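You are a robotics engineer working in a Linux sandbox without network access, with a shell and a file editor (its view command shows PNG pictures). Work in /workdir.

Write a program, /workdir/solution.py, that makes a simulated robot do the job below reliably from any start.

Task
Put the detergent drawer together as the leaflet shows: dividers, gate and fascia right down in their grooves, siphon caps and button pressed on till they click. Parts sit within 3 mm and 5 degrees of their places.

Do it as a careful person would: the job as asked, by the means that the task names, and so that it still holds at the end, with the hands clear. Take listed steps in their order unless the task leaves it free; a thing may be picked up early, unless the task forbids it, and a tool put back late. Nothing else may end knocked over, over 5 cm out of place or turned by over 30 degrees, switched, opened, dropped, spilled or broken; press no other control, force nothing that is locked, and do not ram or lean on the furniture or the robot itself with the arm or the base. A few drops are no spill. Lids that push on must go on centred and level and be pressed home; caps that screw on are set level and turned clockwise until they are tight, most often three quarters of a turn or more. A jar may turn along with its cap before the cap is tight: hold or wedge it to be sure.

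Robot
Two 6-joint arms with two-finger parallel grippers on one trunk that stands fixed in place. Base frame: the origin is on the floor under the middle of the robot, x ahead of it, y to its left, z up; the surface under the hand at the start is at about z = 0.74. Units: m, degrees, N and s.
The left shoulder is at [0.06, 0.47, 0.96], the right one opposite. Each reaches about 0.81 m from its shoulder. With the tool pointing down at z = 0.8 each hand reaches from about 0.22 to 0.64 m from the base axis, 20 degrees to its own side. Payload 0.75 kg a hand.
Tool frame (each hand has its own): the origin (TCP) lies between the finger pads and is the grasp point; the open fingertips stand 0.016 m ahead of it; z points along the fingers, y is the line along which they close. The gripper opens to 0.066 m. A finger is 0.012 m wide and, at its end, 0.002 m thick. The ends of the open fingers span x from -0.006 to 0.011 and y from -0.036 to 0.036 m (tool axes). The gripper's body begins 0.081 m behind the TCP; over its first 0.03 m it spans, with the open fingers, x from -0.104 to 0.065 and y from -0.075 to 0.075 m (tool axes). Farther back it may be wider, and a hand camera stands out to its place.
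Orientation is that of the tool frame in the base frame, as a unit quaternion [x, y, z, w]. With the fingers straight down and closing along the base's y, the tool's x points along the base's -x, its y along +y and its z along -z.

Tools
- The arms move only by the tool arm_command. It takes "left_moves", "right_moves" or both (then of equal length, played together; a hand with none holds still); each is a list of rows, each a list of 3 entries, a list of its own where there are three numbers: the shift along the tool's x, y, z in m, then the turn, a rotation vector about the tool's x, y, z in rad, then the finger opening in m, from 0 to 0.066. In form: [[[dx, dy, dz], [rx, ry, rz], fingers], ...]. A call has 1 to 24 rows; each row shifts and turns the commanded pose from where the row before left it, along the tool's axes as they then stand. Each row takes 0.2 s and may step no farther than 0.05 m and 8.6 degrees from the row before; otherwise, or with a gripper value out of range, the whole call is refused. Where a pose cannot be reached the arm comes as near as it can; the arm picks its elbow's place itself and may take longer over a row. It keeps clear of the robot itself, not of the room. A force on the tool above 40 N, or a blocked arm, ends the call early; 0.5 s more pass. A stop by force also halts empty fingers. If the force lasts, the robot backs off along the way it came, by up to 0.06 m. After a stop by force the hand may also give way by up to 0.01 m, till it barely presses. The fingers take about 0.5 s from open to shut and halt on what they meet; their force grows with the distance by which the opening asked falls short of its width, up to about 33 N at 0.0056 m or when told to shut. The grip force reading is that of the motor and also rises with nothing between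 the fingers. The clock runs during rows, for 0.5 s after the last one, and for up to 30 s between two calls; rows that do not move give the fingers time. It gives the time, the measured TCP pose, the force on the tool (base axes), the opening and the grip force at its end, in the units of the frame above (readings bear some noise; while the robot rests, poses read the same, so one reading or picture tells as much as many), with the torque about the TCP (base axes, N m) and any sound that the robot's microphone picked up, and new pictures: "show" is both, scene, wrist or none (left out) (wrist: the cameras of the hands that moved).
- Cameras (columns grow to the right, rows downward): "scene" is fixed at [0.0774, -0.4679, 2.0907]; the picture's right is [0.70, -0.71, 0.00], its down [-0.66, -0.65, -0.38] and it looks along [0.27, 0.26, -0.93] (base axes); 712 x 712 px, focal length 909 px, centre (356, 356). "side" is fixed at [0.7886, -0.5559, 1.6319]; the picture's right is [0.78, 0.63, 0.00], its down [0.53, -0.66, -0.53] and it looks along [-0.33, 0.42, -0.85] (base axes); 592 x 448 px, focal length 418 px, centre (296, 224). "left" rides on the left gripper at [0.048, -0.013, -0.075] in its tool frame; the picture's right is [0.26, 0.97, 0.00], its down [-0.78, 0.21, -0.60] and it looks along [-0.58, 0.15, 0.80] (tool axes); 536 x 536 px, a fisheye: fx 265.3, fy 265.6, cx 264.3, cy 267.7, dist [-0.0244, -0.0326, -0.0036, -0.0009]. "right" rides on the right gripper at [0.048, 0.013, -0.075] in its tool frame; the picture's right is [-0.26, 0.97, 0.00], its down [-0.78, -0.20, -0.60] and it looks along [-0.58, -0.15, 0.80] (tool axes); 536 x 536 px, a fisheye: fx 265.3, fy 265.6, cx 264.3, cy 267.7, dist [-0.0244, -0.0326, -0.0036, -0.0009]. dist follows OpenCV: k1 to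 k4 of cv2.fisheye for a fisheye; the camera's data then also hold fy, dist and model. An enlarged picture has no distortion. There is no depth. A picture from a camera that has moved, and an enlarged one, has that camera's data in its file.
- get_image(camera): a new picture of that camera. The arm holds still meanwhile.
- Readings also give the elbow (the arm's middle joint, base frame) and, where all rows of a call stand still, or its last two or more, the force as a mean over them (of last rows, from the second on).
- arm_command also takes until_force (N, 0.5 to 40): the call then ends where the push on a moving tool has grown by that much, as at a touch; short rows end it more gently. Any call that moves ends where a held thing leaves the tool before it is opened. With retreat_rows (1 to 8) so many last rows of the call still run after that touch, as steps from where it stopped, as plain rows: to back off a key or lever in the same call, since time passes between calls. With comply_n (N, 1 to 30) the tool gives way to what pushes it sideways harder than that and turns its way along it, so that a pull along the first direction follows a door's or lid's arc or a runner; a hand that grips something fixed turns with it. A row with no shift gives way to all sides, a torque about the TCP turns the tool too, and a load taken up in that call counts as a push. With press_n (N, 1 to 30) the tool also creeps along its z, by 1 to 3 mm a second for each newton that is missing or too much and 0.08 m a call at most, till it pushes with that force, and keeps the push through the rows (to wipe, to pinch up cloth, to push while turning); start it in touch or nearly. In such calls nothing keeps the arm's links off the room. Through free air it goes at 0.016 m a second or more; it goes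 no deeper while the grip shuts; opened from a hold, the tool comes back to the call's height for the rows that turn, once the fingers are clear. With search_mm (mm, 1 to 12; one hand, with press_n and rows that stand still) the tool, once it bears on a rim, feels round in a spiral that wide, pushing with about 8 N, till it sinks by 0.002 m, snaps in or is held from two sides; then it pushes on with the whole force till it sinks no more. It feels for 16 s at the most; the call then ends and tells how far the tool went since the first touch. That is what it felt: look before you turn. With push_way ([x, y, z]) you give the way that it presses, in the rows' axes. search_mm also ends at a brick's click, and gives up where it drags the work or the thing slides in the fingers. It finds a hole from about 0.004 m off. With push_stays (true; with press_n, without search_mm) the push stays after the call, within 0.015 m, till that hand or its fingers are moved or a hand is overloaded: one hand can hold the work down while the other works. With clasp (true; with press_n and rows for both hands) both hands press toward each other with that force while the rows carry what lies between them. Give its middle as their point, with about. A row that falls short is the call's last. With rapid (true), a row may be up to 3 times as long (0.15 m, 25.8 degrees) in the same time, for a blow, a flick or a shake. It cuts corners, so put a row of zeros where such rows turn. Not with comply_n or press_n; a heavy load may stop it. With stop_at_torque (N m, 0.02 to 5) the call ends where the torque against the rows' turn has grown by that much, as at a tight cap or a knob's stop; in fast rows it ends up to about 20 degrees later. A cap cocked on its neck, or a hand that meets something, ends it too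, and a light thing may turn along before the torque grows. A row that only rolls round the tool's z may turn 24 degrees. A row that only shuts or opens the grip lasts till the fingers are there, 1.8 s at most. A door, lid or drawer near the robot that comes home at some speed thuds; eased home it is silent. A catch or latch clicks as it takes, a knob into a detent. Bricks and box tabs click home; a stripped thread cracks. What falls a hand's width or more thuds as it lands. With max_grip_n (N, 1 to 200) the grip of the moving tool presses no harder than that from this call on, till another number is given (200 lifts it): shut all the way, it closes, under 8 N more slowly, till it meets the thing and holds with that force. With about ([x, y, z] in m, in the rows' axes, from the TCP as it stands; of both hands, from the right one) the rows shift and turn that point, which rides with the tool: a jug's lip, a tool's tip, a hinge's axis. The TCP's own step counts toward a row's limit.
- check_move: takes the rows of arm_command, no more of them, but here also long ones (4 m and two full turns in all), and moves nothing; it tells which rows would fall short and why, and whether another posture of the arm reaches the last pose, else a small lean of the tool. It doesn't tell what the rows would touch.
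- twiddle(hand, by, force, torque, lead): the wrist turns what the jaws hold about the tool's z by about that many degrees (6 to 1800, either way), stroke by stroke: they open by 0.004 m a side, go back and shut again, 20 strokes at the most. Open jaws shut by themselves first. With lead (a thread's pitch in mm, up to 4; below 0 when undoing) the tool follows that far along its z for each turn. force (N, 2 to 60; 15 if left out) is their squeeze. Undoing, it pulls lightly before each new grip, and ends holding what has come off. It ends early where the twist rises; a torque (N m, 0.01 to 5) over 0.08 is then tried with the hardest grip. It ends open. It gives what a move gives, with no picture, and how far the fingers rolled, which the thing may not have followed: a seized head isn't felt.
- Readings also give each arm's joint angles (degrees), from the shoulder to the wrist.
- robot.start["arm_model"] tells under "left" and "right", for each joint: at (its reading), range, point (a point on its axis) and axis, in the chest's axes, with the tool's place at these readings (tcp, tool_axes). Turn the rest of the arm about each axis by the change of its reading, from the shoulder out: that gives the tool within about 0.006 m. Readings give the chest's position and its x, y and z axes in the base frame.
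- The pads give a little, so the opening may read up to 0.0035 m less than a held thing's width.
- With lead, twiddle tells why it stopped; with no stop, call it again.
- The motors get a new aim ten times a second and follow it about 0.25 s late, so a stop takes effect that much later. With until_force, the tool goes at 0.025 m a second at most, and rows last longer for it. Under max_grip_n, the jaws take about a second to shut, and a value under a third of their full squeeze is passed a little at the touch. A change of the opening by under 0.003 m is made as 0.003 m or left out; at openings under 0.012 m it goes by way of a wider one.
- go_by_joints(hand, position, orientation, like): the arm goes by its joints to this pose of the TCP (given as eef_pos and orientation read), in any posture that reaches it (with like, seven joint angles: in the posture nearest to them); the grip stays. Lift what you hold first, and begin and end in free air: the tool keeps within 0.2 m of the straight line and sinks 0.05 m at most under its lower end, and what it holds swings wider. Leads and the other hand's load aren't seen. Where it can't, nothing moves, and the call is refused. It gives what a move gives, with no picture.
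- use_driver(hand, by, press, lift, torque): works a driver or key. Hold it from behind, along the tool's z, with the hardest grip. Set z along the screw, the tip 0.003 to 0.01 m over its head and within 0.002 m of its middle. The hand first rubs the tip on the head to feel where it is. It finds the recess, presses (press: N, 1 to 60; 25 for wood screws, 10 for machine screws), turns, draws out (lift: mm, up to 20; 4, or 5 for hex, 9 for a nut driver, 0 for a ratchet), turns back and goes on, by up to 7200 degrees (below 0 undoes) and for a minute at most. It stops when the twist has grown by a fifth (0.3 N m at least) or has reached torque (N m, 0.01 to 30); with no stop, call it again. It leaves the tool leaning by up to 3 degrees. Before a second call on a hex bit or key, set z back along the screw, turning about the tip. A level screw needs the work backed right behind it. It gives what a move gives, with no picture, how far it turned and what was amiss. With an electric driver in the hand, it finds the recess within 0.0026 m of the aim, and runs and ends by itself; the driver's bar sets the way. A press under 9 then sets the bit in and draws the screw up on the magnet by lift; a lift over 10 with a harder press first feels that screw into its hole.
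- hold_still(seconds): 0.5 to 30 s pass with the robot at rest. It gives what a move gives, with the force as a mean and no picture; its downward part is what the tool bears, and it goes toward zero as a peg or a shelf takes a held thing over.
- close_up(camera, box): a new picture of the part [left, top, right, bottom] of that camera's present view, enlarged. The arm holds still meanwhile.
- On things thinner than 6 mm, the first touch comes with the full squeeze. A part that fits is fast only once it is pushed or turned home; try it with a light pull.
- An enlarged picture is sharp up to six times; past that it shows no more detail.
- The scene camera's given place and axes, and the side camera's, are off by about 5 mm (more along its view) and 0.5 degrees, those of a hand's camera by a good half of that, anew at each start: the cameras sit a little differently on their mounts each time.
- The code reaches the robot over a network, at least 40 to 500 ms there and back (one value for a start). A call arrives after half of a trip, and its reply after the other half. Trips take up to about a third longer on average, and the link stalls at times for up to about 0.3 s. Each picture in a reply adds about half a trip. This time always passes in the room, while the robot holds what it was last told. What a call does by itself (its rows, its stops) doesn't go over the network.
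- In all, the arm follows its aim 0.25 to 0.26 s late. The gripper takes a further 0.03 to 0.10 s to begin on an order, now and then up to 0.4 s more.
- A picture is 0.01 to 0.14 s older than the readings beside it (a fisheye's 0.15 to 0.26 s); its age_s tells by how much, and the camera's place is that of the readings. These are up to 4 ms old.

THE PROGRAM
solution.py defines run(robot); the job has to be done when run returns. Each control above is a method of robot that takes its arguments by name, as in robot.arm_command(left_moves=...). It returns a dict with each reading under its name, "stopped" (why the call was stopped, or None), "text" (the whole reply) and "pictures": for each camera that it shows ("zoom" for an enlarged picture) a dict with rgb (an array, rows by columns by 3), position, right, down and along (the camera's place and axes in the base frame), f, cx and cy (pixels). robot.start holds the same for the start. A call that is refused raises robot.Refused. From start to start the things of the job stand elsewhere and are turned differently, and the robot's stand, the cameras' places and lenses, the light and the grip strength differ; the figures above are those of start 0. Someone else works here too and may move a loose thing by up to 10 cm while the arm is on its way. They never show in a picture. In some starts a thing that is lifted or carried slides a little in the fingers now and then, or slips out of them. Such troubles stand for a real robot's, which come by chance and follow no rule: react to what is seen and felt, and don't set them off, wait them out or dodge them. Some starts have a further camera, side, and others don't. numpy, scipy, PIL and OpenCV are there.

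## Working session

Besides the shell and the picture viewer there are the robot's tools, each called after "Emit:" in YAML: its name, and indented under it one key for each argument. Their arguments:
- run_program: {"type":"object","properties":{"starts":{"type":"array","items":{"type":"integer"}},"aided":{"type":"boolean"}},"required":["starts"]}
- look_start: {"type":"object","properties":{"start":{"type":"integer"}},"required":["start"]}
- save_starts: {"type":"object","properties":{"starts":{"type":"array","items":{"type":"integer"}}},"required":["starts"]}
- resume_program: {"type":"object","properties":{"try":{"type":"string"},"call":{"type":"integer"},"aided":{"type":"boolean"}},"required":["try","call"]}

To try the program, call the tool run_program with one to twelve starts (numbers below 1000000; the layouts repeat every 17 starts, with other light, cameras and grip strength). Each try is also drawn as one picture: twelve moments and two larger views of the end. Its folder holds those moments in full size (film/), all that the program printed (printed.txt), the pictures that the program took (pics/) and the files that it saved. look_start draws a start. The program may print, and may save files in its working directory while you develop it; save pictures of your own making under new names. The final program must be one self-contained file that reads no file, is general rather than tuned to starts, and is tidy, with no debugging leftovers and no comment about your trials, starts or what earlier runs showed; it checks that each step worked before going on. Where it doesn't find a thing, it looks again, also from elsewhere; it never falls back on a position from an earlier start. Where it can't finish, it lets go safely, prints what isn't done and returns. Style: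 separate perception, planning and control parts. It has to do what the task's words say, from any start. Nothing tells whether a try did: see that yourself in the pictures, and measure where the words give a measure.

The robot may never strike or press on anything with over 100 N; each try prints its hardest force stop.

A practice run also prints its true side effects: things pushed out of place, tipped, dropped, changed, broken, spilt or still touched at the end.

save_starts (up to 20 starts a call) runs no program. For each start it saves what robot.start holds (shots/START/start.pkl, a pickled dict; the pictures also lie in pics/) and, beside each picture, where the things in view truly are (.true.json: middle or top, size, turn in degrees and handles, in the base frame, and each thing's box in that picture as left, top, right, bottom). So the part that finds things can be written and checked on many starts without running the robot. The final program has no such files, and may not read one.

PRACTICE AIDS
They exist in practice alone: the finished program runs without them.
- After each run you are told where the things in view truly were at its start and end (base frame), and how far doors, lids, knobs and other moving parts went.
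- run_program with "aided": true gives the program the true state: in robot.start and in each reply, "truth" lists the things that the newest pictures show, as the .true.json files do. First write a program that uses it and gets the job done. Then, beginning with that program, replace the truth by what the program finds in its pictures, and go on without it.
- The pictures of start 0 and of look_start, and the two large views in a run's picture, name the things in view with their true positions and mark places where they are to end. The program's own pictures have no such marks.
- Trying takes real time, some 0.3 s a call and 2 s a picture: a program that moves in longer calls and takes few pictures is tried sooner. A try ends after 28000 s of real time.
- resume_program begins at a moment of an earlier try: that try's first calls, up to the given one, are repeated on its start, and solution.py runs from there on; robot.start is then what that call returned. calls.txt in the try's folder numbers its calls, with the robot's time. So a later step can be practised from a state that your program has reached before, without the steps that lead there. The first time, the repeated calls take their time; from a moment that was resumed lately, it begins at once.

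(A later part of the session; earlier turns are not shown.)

```bash
cd /workdir; cat src/45_survey.py
```

```text
# ======================================================================================
# Perception: finding the things on the table
# ======================================================================================

class Thing(Body):
    """One of the things of the job, and where it is believed to be."""

    def __init__(self, name, T):
        self.name, self.kind = name, KINDS[name]
        super().__init__(self.kind.solids, Frame(T))
        self.seated, self.may_seat, self.certainty, self.score = False, True, 0.0, 0.0
        self.grip = self.as_gripped = None

    @property
    def held(self):
        return self.grip is not None

    def between_pads(self, T):
        """A pose in the tool's frame, made square and centred as the shut pads make it."""
        T = turned(T, exp_rot(np.cross(T[:3, :3] @ self.grip[:3, 1], Y)), PADS)
        return shifted(T, -Y * apply(T @ self.grip, PADS)[1])

    def pose(self):
        return self.frame.world()

    def middle(self):
        return apply(self.pose(), self.kind.centre)

    def corners(self):
        return apply(self.pose(), self.kind.corners)

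    def attach(self, parent, T):
        self.frame.parent, self.frame.T = parent, T.copy()

    def loosen(self, shift, tilt, lift, turn):
        """Lets fits move it about its middle: mm sideways, degrees of tilt, mm up, degrees round z."""
        self.loosen_about(pose(self.middle()), (shift, shift, lift, tilt, tilt, turn))

    def loosen_about(self, pivot, spread):
        """Lets fits move it, by so many mm and degrees, along and about the axes of a pose."""
        self.frame.expect(np.ones(6))
        R, arm = pivot[:3, :3].T @ self.pose()[:3, :3], apply(inverse(self.pose()), pivot[:3, 3])
        at_pivot = np.block([[R, R @ np.cross(np.eye(3), arm).T], [np.zeros((3, 3)), R]])
        self.frame.information = at_pivot.T @ np.diag((np.array(spread) * MM_DEG) ** -2.0) @ at_pivot

    def lies(self):
        return self.frame.parent is None and abs(self.pose()[2, 2]) < 0.8

    def sprawls(self):
        """Whether it is a wide part that lies, and so may lie on other things."""
        return self.lies() and self.kind.radius > 0.03

    def square_up(self):
        """A round thing that lies is rolled, in the mind only, till its y is level."""
        if self.kind.turns > 4 and self.lies():
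            self.frame.T = self.frame.T @ pose(rotation=rot(Z, heading(self.pose()[2, :2])))


def slabs(things):
    """The boards among these things, without the holders on them."""
    return [Body(thing.solids[:1], thing.frame) for thing in things if thing.kind.tone == "wood"]


def ground(supports, points):
    """Height of the table, or of these bodies on it, under each point."""
    eye = np.r_[points[:, :2].mean(0), 100.0]
    rays = unit(points - eye)
    return np.maximum(eye[2] + cast(supports, eye, rays)[0] * rays[:, 2], TABLE)


def come_to_rest(kind, T, supports, bias=0.0):
    """T set down on the table and the supports; it tips if its middle, moved by a bias, is over an edge of theirs."""
    points, middle = apply(T, kind.skin), apply(T, kind.centre) + bias
    floor = ground(supports, points)
    if np.ptp(floor) > MM:
        sunk = np.c_[points[:, :2] - middle[:2], floor - points[:, 2]]
        planes = ConvexHull(sunk, qhull_options="QJ").equations
        planes = planes[planes[:, 2] > 0.6]
        if len(planes):
            normal = planes[np.argmin(-planes[:, 3] / planes[:, 2]), :3]
            T = turned(T, exp_rot(np.cross(Z, normal)), middle)
            points = apply(T, kind.skin)
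    return shifted(T, Z * (ground(supports, points) - points[:, 2]).max())


class Chart:
    """A view laid flat on the table, with a map of where it shows each tone."""

    LOW, HIGH, CELL = np.array([0.1, -0.75]), np.array([0.95, 0.65]), 0.001
    WOOD = np.float32([1, 0.83, 0.64])

    def __init__(self, view):
        self.eye = view.frame.world()[:3, 3]
        x, y = np.meshgrid(*(np.arange(a, b, self.CELL) for a, b in zip(self.LOW, self.HIGH)), copy=False)
        pixels, self.seen = np.empty(x.shape + (2,), np.float32), np.empty(x.shape, bool)
        for row in range(len(x)):
            points = np.c_[x[row], y[row], np.full_like(x[row], TABLE + BOARD)]
            pixels[row] = view.project(points)
            self.seen[row] = view.contains(pixels[row]) & (apply(inverse(view.frame.world()), points)[:, 2] > 0.02)
        r, g, b = np.moveaxis(self._balanced(view.sample(pixels) + 6, self.seen & (x > 0.3)), -1, 0)
        warm = self.seen & (b < 0.8 * r) & (g < 0.95 * r) & (b > 0.4 * r)
        wood = self.WOOD[2]
        blue, green = ramp(b / r, 1.2, 1.45), ramp(g / np.maximum(r, b), 1.06, 1.2)
        pale = ramp(b / r / wood, 1.1, 1.25) * (1 - blue) * (1 - green)
        table = self._table(warm & (pale < 0.5), x, y)
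        light = np.log(g / np.median(g[table]))
        self.light = light
        maps = {"blue": blue, "green": green, "orange": ramp(r / g, 1.35, 1.65) * ramp(r / b * wood, 1.7, 2.1),
                "white": pale * ramp(light, -0.6, 0.1), "grey": pale * (1 - ramp(light, 0.5, 0.8)),
                "yellow": ramp(g / b * wood, 1.4, 1.7) * ramp(g / r, 0.7, 0.75)}
        for tone, values in maps.items():
            values *= table if tone in ("white", "grey") else self.seen
        self.maps = maps

    def _balanced(self, colours, region):
        """Takes out the camera's colour cast, by the table's colour."""
        shares = colours[region][::20] / colours[region][::20, :1]
        shares = shares[(shares[:, 1] < 1) & (shares[:, 2] < 0.93 * shares[:, 1])]
        return colours * (np.clip(self.WOOD / np.median(shares, 0), 0.78, 1.25) if len(shares) else 1)

    def _table(self, wooden, x, y):
        """The cells of the table top; notes the line x = edge[0] + edge[1] * y of its near edge."""
        wooden = cv2.morphologyEx(wooden.astype(np.uint8), cv2.MORPH_OPEN, np.ones((15, 15), np.uint8))
        outlines = cv2.findContours(wooden, cv2.RETR_EXTERNAL, cv2.CHAIN_APPROX_SIMPLE)[0]
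        self.edge = np.array([self.LOW[0], 0.0])
        if not outlines:
            return self.seen
        outline = max(outlines, key=cv2.contourArea)
        table = cv2.drawContours(np.zeros(wooden.shape, np.uint8), [outline], 0, 1, -1)
        rows = np.flatnonzero(table.any(1))[::10]
        line = stats.siegelslopes(x[rows, table[rows].argmax(1)], y[rows, 0])
        if abs(line.slope) < 0.1:
            self.edge = np.array([line.intercept, line.slope])
        cv2.fillConvexPoly(table, cv2.convexHull(outline), 1)
        return (table > 0) & self.seen & (x > self.edge[0] + self.edge[1] * y + 0.004)

    def cells(self, points):
        """Where points show on the chart, as column and row."""
        share = (TABLE + BOARD - self.eye[2]) / np.minimum(points[:, 2:] - self.eye[2], -0.02)
        return (self.eye[:2] + share * (points[:, :2] - self.eye[:2]) - self.LOW) / self.CELL

    def point(self, cell, height):
        flat = np.r_[self.LOW + np.asarray(cell) * self.CELL, TABLE + BOARD]
        return self.eye + (flat - self.eye) * (height - self.eye[2]) / (flat[2] - self.eye[2])

    def strike_out(self, body, margin=4, tones=None):
        corners = apply(body.frame.world(), np.concatenate([solid.corners for solid in body.solids]))
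        hull = cv2.convexHull(np.round(self.cells(corners)).astype(np.int32))
        for values in map(self.maps.get, tones or self.maps):
            cv2.fillConvexPoly(values, hull, 0.0)
            cv2.polylines(values, [hull], True, 0.0, 2 * margin)

    def blobs(self, tone, least, count=4):
        """The cells of the largest patches of a tone."""
        mask = cv2.morphologyEx((self.maps[tone] > 0.5).astype(np.uint8), cv2.MORPH_CLOSE, np.ones((5, 5), np.uint8))
        _, labels, sizes, _ = cv2.connectedComponentsWithStats(mask)
        order = 1 + np.argsort(-sizes[1:, cv2.CC_STAT_AREA])[:count]
        return [np.argwhere(labels == k)[:, ::-1] for k in order if sizes[k, cv2.CC_STAT_AREA] >= least]

    def cloth(self):
        """A body that surely holds the yellow cloth, if there is one."""
        for cells in self.blobs("yellow", 8000, 1):
            outline = cv2.approxPolyDP(cv2.convexHull(cells.astype(np.int32)), 4, True)[:, 0]
            rim = [self.point(cell, TABLE + 0.015) for cell in outline]
            middle = np.mean(rim, 0)
            corners = [p + Z * h for p in rim for h in (-0.015, 0.02)] + [(p + middle) / 2 + Z * 0.07 for p in rim]
            return Body([Solid(np.array(corners) / MM, "other")], Frame(np.eye(4)))

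    def board_guesses(self, kind, count):
        """Flat poses at which the board's outline runs along a step up in brightness."""
        step = 3
        light = cv2.resize(self.light, None, fx=1 / step, fy=1 / step, interpolation=cv2.INTER_AREA)
        side = int(norm(light.shape))
        a, b = np.round(kind.corners.max(0)[:2] / self.CELL / step).astype(int)
        found = []
        for yaw in np.arange(0, 180, 1.5):
            warp = cv2.getRotationMatrix2D((light.shape[1] / 2, light.shape[0] / 2), yaw, 1)
            warp[:, 2] += (side - np.array(light.shape[::-1])) / 2
            upright = cv2.warpAffine(light, warp, (side, side))
            quality = 0
            for axis, half, length in ((1, a, (1, 2 * b)), (0, b, (2 * a, 1))):
                rise = np.roll(upright, -1, axis) - np.roll(upright, 1, axis)
                for sense in (1, -1):
                    quality = quality + np.roll(cv2.blur(np.clip(sense * rise / 0.25, -0.3, 1), length), sense * half, axis)
            for _ in range(2):
                _, best, _, at = cv2.minMaxLoc(quality)
                cv2.circle(quality, at, int(a), 0.0, -1)
                cell = cv2.invertAffineTransform(warp) @ np.r_[at, 1] * step + (step - 1) / 2
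                found.append((best / 4, flat_pose(*self.point(cell, TABLE + BOARD)[:2], TABLE, yaw)))
        return self._distinct(kind, sorted(found, key=lambda guess: -guess[0]), count)

    def leaflet_guesses(self):
        """Poses that put the leaflet's foot on a side of the largest white patch."""
        found = []
        for cells in self.blobs("white", 20000, 1):
            hull = cv2.approxPolyDP(cv2.convexHull(cells.astype(np.int32)), 6, True)[:, 0]
            hull = np.array([self.point(cell, TABLE) for cell in hull])
            for a, b in zip(hull, np.roll(hull, -1, 0)):
                inward = unit(np.cross(Z, b - a))
                inward *= np.sign(inward @ (hull.mean(0) - a))
                if norm(b - a) > 0.15 and inward[0] > 0.5:
                    for foot in (a + 0.21 * unit(b - a), b - 0.21 * unit(b - a)):
                        found.append(pose(foot + 0.096 * inward, np.c_[np.cross(inward, Z), inward, Z]))
        return found

    def guesses(self, kind, boards, count):
        """Resting poses whose outline best matches the map of the thing's tone."""
        step = 1 if kind.radius < 0.05 else 2
        values = cv2.resize(self.maps[kind.tone], None, fx=1 / step, fy=1 / step, interpolation=cv2.INTER_AREA)
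        half = int(1.25 * kind.radius / self.CELL / step) + 6
        values = cv2.copyMakeBorder(values, 2 * half, 2 * half, 2 * half, 2 * half, cv2.BORDER_CONSTANT)
        found = []
        for cells in self.blobs(kind.tone, 1500 * kind.radius):
            low, high = cells.min(0) // step, cells.max(0) // step + 1
            window = values[low[1] + half:high[1] + 3 * half, low[0] + half:high[0] + 3 * half]
            spot = self.point(cells.mean(0), TABLE + BOARD)
            floor = ground(boards, spot[None])[0]
            for rest in kind.rests:
                span = 360 / (kind.turns if rest[2, 2] > 0.5 else 1)
                for yaw in np.arange(0, span, min(0.25 / kind.radius, 10)):
                    T = kind.resting(rot(Z, yaw) @ rest, *spot[:2], floor)
                    middle = apply(T, kind.centre)
                    template = self._template(kind, T, self.cells(middle[None])[0], step, half)
                    _, best, _, at = cv2.minMaxLoc(cv2.matchTemplate(window, template, cv2.TM_CCORR))
                    there = self.point((low + at) * step + (step - 1) / 2, middle[2])
                    found.append((best, shifted(T, there - middle)))
        return self._distinct(kind, sorted(found, key=lambda guess: -guess[0]), count)

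    def _template(self, kind, T, centre, step, half):
        """Rewards the tone within the thing's outline, most on its top, and none of it around."""
        whole, top = np.zeros((2, 2 * half + 1, 2 * half + 1), np.uint8)
        summit = apply(T, kind.corners)[:, 2].max()
        for solid in kind.solids:
            corners = apply(T, solid.corners)
            for mask, points in ((whole, corners), (top, corners[corners[:, 2] > summit - 0.013])):
                if len(points):
                    cells = (self.cells(points) - centre) / step + half
                    cv2.fillConvexPoly(mask, cv2.convexHull(np.round(cells * 8).astype(np.int32)), 1, shift=3)
        around = cv2.dilate(whole, np.ones((7, 7), np.uint8)) - whole
        return sum(weight * mask / max(mask.sum(), 1)
                   for weight, mask in ((0.5, whole), (0.5, top), (-1.0, around))).astype(np.float32)

    @staticmethod
    def _distinct(kind, ranked, count):
        kept = []
        for quality, T in ranked:
            if len(kept) == count or quality < max(0.12, 0.6 * ranked[0][0]):
                break
            if all(gap(T, other)[1] > 25 or gap(T, other)[0] > 0.6 * kind.radius for other in kept):
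                kept.append(T)
        return kept


def orange_patch(view, button, others):
    """Rays on a grid round the button, which of them show orange, and which are believed to meet the button.

    Under glare the patch is only a little redder than a board.
    """
    eye, spots = view.frame.world()[:3, 3], np.linspace(-1.7, 1.7, 45) * button.kind.radius
    grid = np.array(box(spots, spots, (0,)))[:, :2] * view.f / norm(button.middle() - eye)
    pixels = view.project(button.middle()) + grid
    pixels = pixels[view.contains(pixels)]
    if not len(pixels):
        return np.empty((0, 3)), np.empty(0, bool), np.empty(0, bool)
    rays = view.rays(pixels)
    _, tones, _, owner, _ = cast([button, *others, *view.blockers], eye, rays)
    colours, orange = view.sample(pixels), np.full(len(pixels), TONE["orange"])
    redness, on_board = colours[:, 0] / (colours[:, 1] + 1), tones == TONE["wood"]
    redder = redness > 1.045 * (np.median(redness[on_board]) if on_board.sum() > 50 else 1)
    return rays, redder & (tone_match(orange, colours) > 0.4), owner == 0


def likeness(view, button, others):
    """How well the button's outline matches the orange patch: shared area over joint area."""
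    _, patch, outline = orange_patch(view, button, others)
    return (patch & outline).sum() / max((patch | outline).sum(), 1)


def on_patch(view, button, guesses, others):
    """The guesses, slid so that the button's outline is centred on the orange patch; those that this moves."""
    moved = []
    for T in guesses:
        button.frame.T = T
        rays, patch, outline = orange_patch(view, button, others)
        if min(patch.sum(), outline.sum()) > 20:
            drop = button.middle()[2] - view.frame.world()[2, 3]
            seen, believed = (ray * drop / min(ray[2], -0.1) for ray in (rays[patch].mean(0), rays[outline].mean(0)))
            moved += [shifted(T, seen - believed)] * bool(norm(seen - believed) > 0.0015)
    return moved


def best_fit(view, thing, guesses, others, reach=0.006, riders=()):
    """Tries the thing at each guess and leaves it at the best; tells that one's score."""
    best, bodies = (-np.inf, 0.0, thing.frame.T), [thing, *riders]
    for T in guesses + (on_patch(view, thing, guesses, others) if thing.name == "button" else []):
        thing.frame.T = T
        if thing.name in FURNITURE:
            thing.loosen(15, 0.05, 0.05, 5)
        else:
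            thing.loosen(*((8, 6, 2, 8) if thing.sprawls() else (8, 3, 1, 8)))
        outcome = fit([view], bodies, [thing.frame], others, max(reach, 0.006 * thing.sprawls()))
        merit = sum(map(outcome.merit, bodies))
        if thing.name == "button":
            merit += 40 * likeness(view, thing, others) - 3 * wobbles(thing, others)
        elif wobbles(thing, others):
            merit -= 0.25 * outcome.amount(thing)
        if merit > best[0] + 0.5:
            best = (merit, outcome.score(thing), thing.frame.T)
    thing.frame.T = best[2]
    return best[1]


def holders(name, things):
    """The poses in which the boards can keep such a part standing."""
    board, places = HOLDERS.get(name, (None, ()))
    return [thing.pose() @ flat_pose(*np.array(place) * MM, 90) for thing in things if thing.name == board for place in places]


def wobbles(thing, others):
    """Whether a part that cannot stand by itself does so outside the holders."""
    apart = [norm((T - thing.pose())[:2, 3]) for T in holders(thing.name, others)]
    return thing.name in HOLDERS and not thing.lies() and min(apart, default=1) > 0.015


def rivals(thing, others, eye):
    """Poses of a loose part that look much like its present one: level or tipped, end for end, rolled over."""
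    kind, T, middle = thing.kind, thing.pose(), thing.middle()
    pivot = middle if thing.lies() else apply(T, kind.top)
    poses = [T] if thing.certainty > 0.01 else [T, turned(T, rot(Z, 180), pivot)]
    supports = [slabs(others)]
    if thing.name == "button":
        poses += [turned(T, rot(Z, yaw) @ rest @ T[:3, :3].T, middle) for rest in kind.rests for yaw in range(0, 360, 24)]
    if thing.sprawls():
        poses += [turned(P, rot(P[:3, 2], 180), middle) for P in poses]
        supports.insert(0, [other for other in others if other is not thing and not other.held and other.name != "leaflet"])
    found = []
    for under, P, bias in itertools.product(supports, poses, 0.3 * kind.radius * np.array([0 * X, X, -X, Y, -Y])):
        P = come_to_rest(kind, turned(P, level(P), middle), under, bias)
        rise = apply(P, kind.centre)[2] - middle[2]
        P = shifted(P, (middle - eye) * (1, 1, 0) * rise / (middle - eye)[2])
        found += [P] * all((np.array(gap(P @ twin, other)) > (0.007, 8)).any() for other in found for twin in kind.twins)
    return found


def evenness(view, T, height):
    """The darkest of a cap's end face as a share of its brightest; None if the view hides it."""
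    scale = view.f / norm(apply(T, Z * height * MM) - view.frame.world()[:3, 3])
    shifts = np.array(box(*[np.linspace(-1.5, 1.5, 13)] * 2, (0,)))[:, None, :2] * MM * scale
    face = np.array(lathe([(radius, height) for radius in (1.5, 3, 4, 4.6, 5.2, 5.8)])) * MM
    pixels = view.project(apply(T, face)) + shifts
    colours = view.sample(pixels)
    green = (tone_match(np.full(len(colours), TONE["green"]), colours[:, -24:]).mean(1) > 0.75) & view.contains(pixels).all(1)
    dark, bright = np.percentile(colours[..., 1] + 1, (8, 92), axis=1)
    return (dark / bright)[green].max() if green.sum() > 20 else None


def tell_ends(view, cap, outcome):
    """Weighs which end of a loose cap is the open one, if the view shows the face of either."""
    T, eye = cap.pose(), view.frame.world()[:3, 3]
    holed, whole = (0.58, 0.82) if cap.lies() else (0.25, 0.55)
    for height, outward in ((0, -1), (40, 1)):
        sight = eye - apply(T, Z * height * MM)
        facing = outward * unit(sight) @ T[:3, 2]
        weight = ramp(facing, 0.3, 0.5) * ramp(facing * view.f / norm(sight) * MM, 0, 2) ** 2
        outlined = outcome.score(cap, lambda edges: edges.outline * (np.abs(edges.points[:, 2] - height * MM) < 0.002)
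                                 * (norm(edges.points[:, :2], axis=1) > 0.006))
        ratio = evenness(view, T, height) if weight > 0.5 * cap.certainty and outlined > 0.3 else None
        if ratio is not None:
            cap.certainty += outward * (2 * ramp(ratio, holed, whole) - 1) * weight
            note("cap end", height, round(ratio, 2), round(facing, 2), round(outlined, 2), round(weight, 2), round(cap.certainty, 2))  #DEV
    if cap.certainty < 0:
        cap.frame.T, cap.certainty = cap.frame.T @ END_FOR_END, -cap.certainty
        if cap.held:
            cap.grip, cap.as_gripped, cap.may_seat = END_FOR_END @ cap.grip, cap.as_gripped @ END_FOR_END, False
        cap.square_up()


def find(name, view, chart, known):
    """The thing of that name which the view shows beside the known ones, or None."""
    kind, boards = KINDS[name], slabs(known)
    if name == "leaflet":
        guesses = chart.leaflet_guesses()
    elif kind.tone == "wood":
        guesses = chart.board_guesses(kind, 3)
    elif name == "drawer":
        guesses = [shifted(T, Z * (TABLE - T[2, 3])) for T in chart.guesses(kind, boards, 4)]
    else:
        guesses = [come_to_rest(kind, T, boards) for T in chart.guesses(kind, boards, 4)]
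    if name in ("short divider", "gate"):
        guesses += holders(name, known)
    guesses = [T for T in guesses if all(norm(apply(T, kind.centre) - t.middle()) > 0.3 * kind.radius
                                         for t in known if t.kind.tone != "wood" or kind.tone == "wood")]
    if not guesses:
        return None
    thing = Thing(name, guesses[0])
    best_fit(view, thing, guesses, known, 0.012 if name in FURNITURE else 0.005)
    T, middle = thing.pose(), thing.middle()
    turns = (0, 90, 180, 270) if kind.tone == "wood" else (0,) if name == "leaflet" else (0, 180)
    twins = [turned(T, rot(Z, turn), middle) for turn in turns]
    if name not in FURNITURE:
        twins = [T] + rivals(thing, known, chart.eye)
    thing.score = best_fit(view, thing, twins, known, 0.012 if kind.tone == "wood" else 0.004)
    note("find", name, round(thing.score, 2))  #DEV
    return thing if thing.score > (0.1 if name in FURNITURE[1:] else 0.27) else None


def find_all(names, view, chart, known):
    """Adds what it finds to the known things; of rivals for a place the clearer one gets it."""
    for _, group in itertools.groupby(names, lambda name: KINDS[name].tone):
        wanted = list(group)
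        while wanted:
            found = [find(name, view, chart, known) for name in dict.fromkeys(wanted)]
            wanted = [name for name in wanted if any(thing and thing.name == name for thing in found)]
            fresh = []
            for thing in sorted(filter(None, found), key=lambda thing: -thing.score):
                if all(norm(thing.middle() - t.middle()) > thing.kind.radius + t.kind.radius for t in fresh):
                    fresh.append(thing)
                    wanted.remove(thing.name)
                    if thing.kind.tone != "wood":
                        chart.strike_out(thing, 15 if thing.name == "leaflet" else 4)
            known += fresh


def level(T):
    """The smallest turn that makes one of T's axes upright."""
    axis = T[:3, np.argmax(np.abs(T[2, :3]))]
    across = np.cross(axis * np.sign(axis[2]), Z)
    return exp_rot(unit(across) * np.arcsin(min(norm(across), 1.0)))
```

```bash
cd /workdir; cat src/47_world.py
```

```text
# ======================================================================================
# Perception: keeping track of everything
# ======================================================================================

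FIRM_GRIP = (1.0, 0.5, 0.8, 1.2, 2, 1.2)


class Trouble(Exception):
    """A step did not go as planned."""


def cube(middle, half):
    return middle + np.array(box(*[(-half, half)] * 3))


class World:
    """The things on the table, as the fixed cameras and the hands' cameras show them."""

    REGION = np.array(box((0.2, 0.72), (-0.62, 0.48), (TABLE + BOARD,)))

    def __init__(self, robot):
        self.camera = FixedCamera(robot, "scene")
        self.things, self.fixtures, self.edge = [], [], None

    def named(self, name):
        return [thing for thing in self.things if thing.name == name]

    @property
    def drawer(self):
        return self.named("drawer")[0]

    @property
    def boards(self):
        return [thing for thing in self.things if thing.kind.tone == "wood"]

    def loose(self, name=None):
        """The parts, or those of one name, that are not yet in their seats."""
        return [thing for thing in self.things if not thing.seated and thing.name not in FURNITURE and name in (None, thing.name)]

    def obstacles(self, but=()):
        return [thing for thing in self.things if not thing.held and thing not in but] + self.fixtures

    def survey(self, parts, zoom=3):
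        """Finds the furniture and these loose parts from above, with the arms out of the way."""
        view = self.camera.view(self.REGION, zoom)
        if self.edge is None:
            self._place_camera(view)
        chart = Chart(view)
        found = self._find_drawer(view, chart)
        find_all(FURNITURE[1:3], view, chart, found)
        found += [board for board in self.boards if board.name not in [thing.name for thing in found]]
        self.edge = chart.edge if self.edge is None else self.edge
        cloth = chart.cloth()
        if cloth:
            chart.strike_out(cloth)
        found += [thing for thing in self.things if thing.held]
        self._find_loose(view, chart, found, list(FURNITURE[3:]) + parts)
        if not self.fixtures:
            self.fixtures = [self._side_wall()] + [cloth] * bool(cloth)
        note("survey", [(t.name, round(t.score, 2)) for t in found])  #DEV

    def _place_camera(self, view):
        """Corrects the fixed camera's pose by the drawer and the boards, which stand flat on the table."""
        chart = Chart(view)
        found = self._find_drawer(view, chart)
        find_all(FURNITURE[1:3], view, chart, found)
        for thing in found:
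            thing.loosen(15, 0.02, 0.02, 3)
        fit([view], found, [view.frame] + [thing.frame for thing in found], reach=0.004)

    def _find_drawer(self, view, chart):
        """The drawer, and what is in it."""
        if not self.named("drawer"):
            found = []
            find_all(["drawer"], view, chart, found)
            if not found:
                raise Trouble("the drawer is not to be seen")
            return found
        drawer, parts = self.drawer, self.with_parts(self.drawer)[1:]
        white = chart.maps["white"]
        chart.maps["white"] = np.maximum(white, chart.maps["blue"] * any(part.name == "cover" for part in parts))
        guesses = [shifted(T, Z * (TABLE - T[2, 3])) for T in chart.guesses(drawer.kind, [], 3)]
        guesses += [T @ pose(rotation=rot(Z, 180)) for T in guesses]
        chart.maps["white"] = white
        drawer.score = best_fit(view, drawer, [drawer.pose()] + guesses, [], 0.012, parts)
        if drawer.score < 0.25:
            raise Trouble("the drawer is not to be seen")
        chart.strike_out(drawer, tones=("white", "grey"))
        for part in parts:
            chart.strike_out(part, 3)
        return [drawer] + parts

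    def search_from(self, arm, parts):
        """Looks for those of these parts that are missing with a hand's camera."""
        region = apply(arm.camera.frame.world(), box((-0.3, 0.3), (-0.3, 0.3), (0.3,)))
        view = self.look(arm, region)[0]
        chart = Chart(view)
        for thing in self.things:
            if thing.kind.tone != "wood":
                chart.strike_out(thing)
        self._find_loose(view, chart, self.things, parts)

    def _find_loose(self, view, chart, known, names):
        """Makes the known things, and those of these names that the view shows beside them, all there is."""
        missing = [name for name in KINDS for _ in range(names.count(name) - [t.name for t in known].count(name))]
        find_all(missing, view, chart, known)
        self.things = known
        for thing in known:
            if thing.frame.parent is None:
                thing.square_up()
                if thing.name == "cap" and thing.lies():
                    thing.loosen(1, 1, 0.5, 1)
                    tell_ends(view, thing, fit([view], [thing], [thing.frame], known, 0.001))

    def _side_wall(self):
        """The table ends at a wall on the right: the hands stay near the things on that side."""
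        y = min(thing.corners()[:, 1].min() for thing in self.things) / MM - 140
        return Body(solids("other", box((-100, 1000), (y - 200, y), (0, 2000))), Frame(np.eye(4)))

    def look(self, arm, points, detail=None, sought=None, checked=None, doubted=False, aloft=False):
        """Fits the tool and the things in view to the hand's pictures of some points, and of a detail.

        A thing that is sought may have been moved, and if doubted may lie another way round;
        one that is checked may stand off its seat. Aloft, what the hand holds touches nothing else.
        """
        views = [arm.view(region) for region in (points, detail) if region is not None]
        view, tool, doubt = views[0], arm.frame, arm.loosen()
        seen = self._shown_by(view)
        standing = [thing for thing in seen if not thing.held]
        movable = [thing for thing in seen if thing in (arm.holds, checked) or not (thing.seated or thing.held)]
        for thing in self.things:
            thing.score = 0.0
        if not standing:
            return views
        distance = min(norm(thing.middle() - view.frame.world()[:3, 3]) for thing in standing)
        shift, turn = np.sqrt(np.diag(doubt).reshape(2, 3).max(1))
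        reach = 3 * np.hypot(shift, turn * distance)
        if reach > 0.006:
            search(view, standing, [tool], seen, reach, np.degrees(2.5 * turn))
        if sought in standing:
            sought.loosen(15, 0.05, 0.1, 8) if sought.name in FURNITURE else sought.loosen(15, 3, 1, 8)
            search(view, [t for t in self.with_parts(sought) if t in seen], [sought.frame], seen, 0.02, 12)
            if doubted and sought.name not in FURNITURE:
                sought.square_up()
                best_fit(view, sought, [sought.pose()] + rivals(sought, self.things, view.frame.world()[:3, 3]), seen, 0.003)
        for thing in standing:
            if thing.name == "drawer" or thing.name == "long divider" and thing is sought:
                self._try_lengthwise(view, thing, seen)
        if checked in seen:
            self._try_heights(view, checked, seen)
        if sought and arm.holds in seen:
            self._find_in_hand(views[-1], arm.holds, seen)
            if aloft:
                self._find_slide(views[-1], arm.holds, seen)
        for thing in movable:
            self._loosen(thing, tool, thing is sought or thing is checked)
        outcome = fit(views, seen, [tool] + [thing.frame for thing in movable], (), 0.003, 0.0008)
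        for thing in seen:
            thing.score = outcome.score(thing)
        if max(thing.score for thing in standing) > 0.3:
            arm.calibration.learn(tool.T, outcome.covariance[:6, :6])
        show(views, outcome, arm, seen)  #DEV
        for thing in seen:
            if thing.name == "cap" and not thing.seated and (aloft or not thing.held):
                tell_ends(views[-1], thing, outcome)
        return views

    def _shown_by(self, view):
        return [thing for thing in self.things if thing.name != "leaflet"
                and view.contains(view.project(apply(thing.pose(), thing.kind.skin)), -20).sum() > 4]

    def watch(self, watcher, thing, view):
        """Finds how a part lies between the pads, from its own hand's view and one from the side."""
        side, pads = watcher.view(cube(thing.middle(), max(0.04, 0.8 * thing.kind.radius))), thing.frame.parent.T @ pose(PADS)
        seen, T, tried = self._shown_by(side), thing.frame.T, []
        watcher.frame.expect((3, 3, 3, 1, 1, 1))
        backdrop = fit([side], self.with_parts(self.drawer), [watcher.frame], seen, 0.006, 0.0008)
        stride = min(np.degrees(0.005 / thing.kind.radius), 12)
        for turn, across, along in box((0, -1, 1, -2, 2), (0, -5, 5), (0, -5, 5)):
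            thing.frame.T = turned(shifted(T, np.array([across, 0, along]) * MM), rot(Y, turn * stride), PADS)
            thing.loosen_about(pads, (3, 0.4, 3, 1, 6, 1))
            merit = fit([side, view], [thing], [thing.frame], self.things, 0.003, 0.0015).merit(thing)
            tried.append((merit - 4 * any((turn, across, along)), thing.frame.T))
        thing.frame.T = max(tried, key=lambda rival: rival[0])[1]
        thing.loosen_about(pads, FIRM_GRIP)
        outcome = fit([side, view], [thing], [thing.frame], self.things, 0.0015, 0.0008)
        outcome.groups += backdrop.groups  #DEV
        show([side, view], outcome, watcher, seen)  #DEV
        note("watched", difference(pose(PADS), thing.frame.T @ inverse(T) @ pose(PADS)) / MM_DEG, np.sort([m for m, _ in tried])[::-1][:45:4].round())  #DEV

    def with_parts(self, thing):
        return [other for other in self.things if thing.frame in other.frame.chain()]

    def _try_lengthwise(self, view, thing, others):
        """A long thing's long edges fit wherever it is along its length: tries it at several places.

        The long divider, which only its ribs tell from its reverse, is also tried end for end.
        """
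        bodies = [part for part in self.with_parts(thing) if part in others]
        T, tried = thing.frame.T, []
        span, turns, tilt = (15, (0,), 0.05) if thing.name == "drawer" else (30, (0, 180), 0.5)
        for turn, shift in itertools.product(turns, range(-span, span + 1, 3)):
            thing.frame.T = T @ pose(shift * MM * X, rot(Z, turn))
            thing.loosen(2, tilt, 0.1, 0.5)
            outcome = fit([view], bodies, [thing.frame], others, 0.002, 0.002)
            merit = sum(map(outcome.merit, bodies))
            if len(turns) > 1:
                merit += outcome.merit(thing, lambda edges: np.abs(edges.along[:, 0]) < 0.5)
            tried.append((merit - 0.1 * abs(shift), thing.frame.T) if shift or turn else (merit + 2, T))
        thing.frame.T = max(tried, key=lambda rival: rival[0])[1]
        if (np.array(gap(T, thing.frame.T)) > (0.001, 90)).any(): note("lengthwise", thing.name, (difference(T, thing.frame.T) / MM_DEG)[[0, 5]], np.array([m for m, _ in tried]).round())  #DEV

    def _try_heights(self, view, thing, others):
        """A part may have stuck on its way down."""
        T, tried = thing.frame.T, []
        for height in (0, 5, 10, 16, 22, 30):
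            thing.frame.T = shifted(T, height * MM * Z)
            self._loosen(thing, None, True)
            outcome = fit([view], [thing], [thing.frame], others, 0.002, 0.002)
            tried.append((outcome.merit(thing) - 3 - 0.1 * height, thing.frame.T) if height else (outcome.merit(thing), T))
        thing.frame.T = max(tried, key=lambda rival: rival[0])[1]
        if thing.frame.T is not T: note("heights", np.array([m for m, _ in tried]))  #DEV

    @staticmethod
    def _find_in_hand(view, thing, others):
        """A held thing may have slid or turned between the pads."""
        T, pads = thing.frame.T, thing.frame.parent.T @ pose(PADS)
        thing.loosen_about(pads, FIRM_GRIP)
        outcome = fit([view], [thing], [thing.frame], others, 0.002, 0.001)
        best = (outcome.merit(thing) + 2 + 0.05 * outcome.amount(thing), T)
        thing.frame.T = thing.as_gripped
        thing.loosen_about(pads, FIRM_GRIP)
        merit = fit([view], [thing], [thing.frame], others, 0.002, 0.001).merit(thing)
        best = max(best, (merit, thing.frame.T), key=lambda rival: rival[0])
        thing.frame.T = T
        thing.loosen_about(pads, (3, 0.5, 2, 1.5, 6, 1.5))
        for angle, across, along in itertools.product((0, -4, 4, -9, 9), (0, -4, 4), (0, 4)):
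            thing.frame.T = turned(shifted(T, np.array([across, 0, along]) * MM), rot(Y, angle), PADS)
            merit = fit([view], [thing], [thing.frame], others, 0.002, 0.001).merit(thing)
            slid = norm(apply(thing.frame.T @ inverse(T), PADS) - PADS) / MM
            best = max(best, (merit - 0.25 * slid ** 2, thing.frame.T), key=lambda rival: rival[0])
        thing.frame.T = best[1]
        note("  in hand", difference(T @ inverse(T) @ pose(PADS), best[1] @ inverse(T) @ pose(PADS)) / MM_DEG)  #DEV

    @staticmethod
    def _find_slide(view, thing, others):
        """A plate that has slid down looks like one that is off centre; but the pads keep it centred."""
        T, tool = thing.frame.T, thing.frame.parent.T
        square, down, tried = thing.between_pads(T), unit(-tool[2, :3] * (1, 0, 1)), []
        for slide in (0, 4):
            thing.frame.T = shifted(square, slide * MM * down)
            thing.loosen_about(tool @ pose(PADS, np.c_[np.cross(Y, down), Y, down]), (1, 0.15, 4, 0.7, 2, 0.7))
            tried.append((fit([view], [thing], [thing.frame], others, 0.002, 0.0008).merit(thing) - slide / 4, thing.frame.T))
        slid = max(tried, key=lambda rival: rival[0])[1]
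        thing.frame.T = slid if norm(apply(slid @ inverse(square), PADS) - PADS) > 0.002 else T
        if thing.frame.T is not T: note("slid in hand", (apply(slid @ inverse(square), PADS) - PADS) / MM)  #DEV

    @staticmethod
    def _loosen(thing, tool, unsure):
        if thing.held:
            thing.loosen_about(tool.T @ pose(PADS), FIRM_GRIP)
        elif thing.kind.tone == "wood":
            thing.loosen(0.5, 0.05, 0.1, 0.2)
        elif thing.name == "drawer":
            thing.loosen(5 if unsure else 2, 0.05, 0.1, 3 if unsure else 1)
        elif thing.seated:
            thing.loosen(*((2, 1, 4, 2) if thing.name == "cover" else (0.35, 1, 5, 0.7)))
        else:
            thing.loosen(5 if unsure else 1.5, 2, 0.7, 4 if unsure else 2)
```

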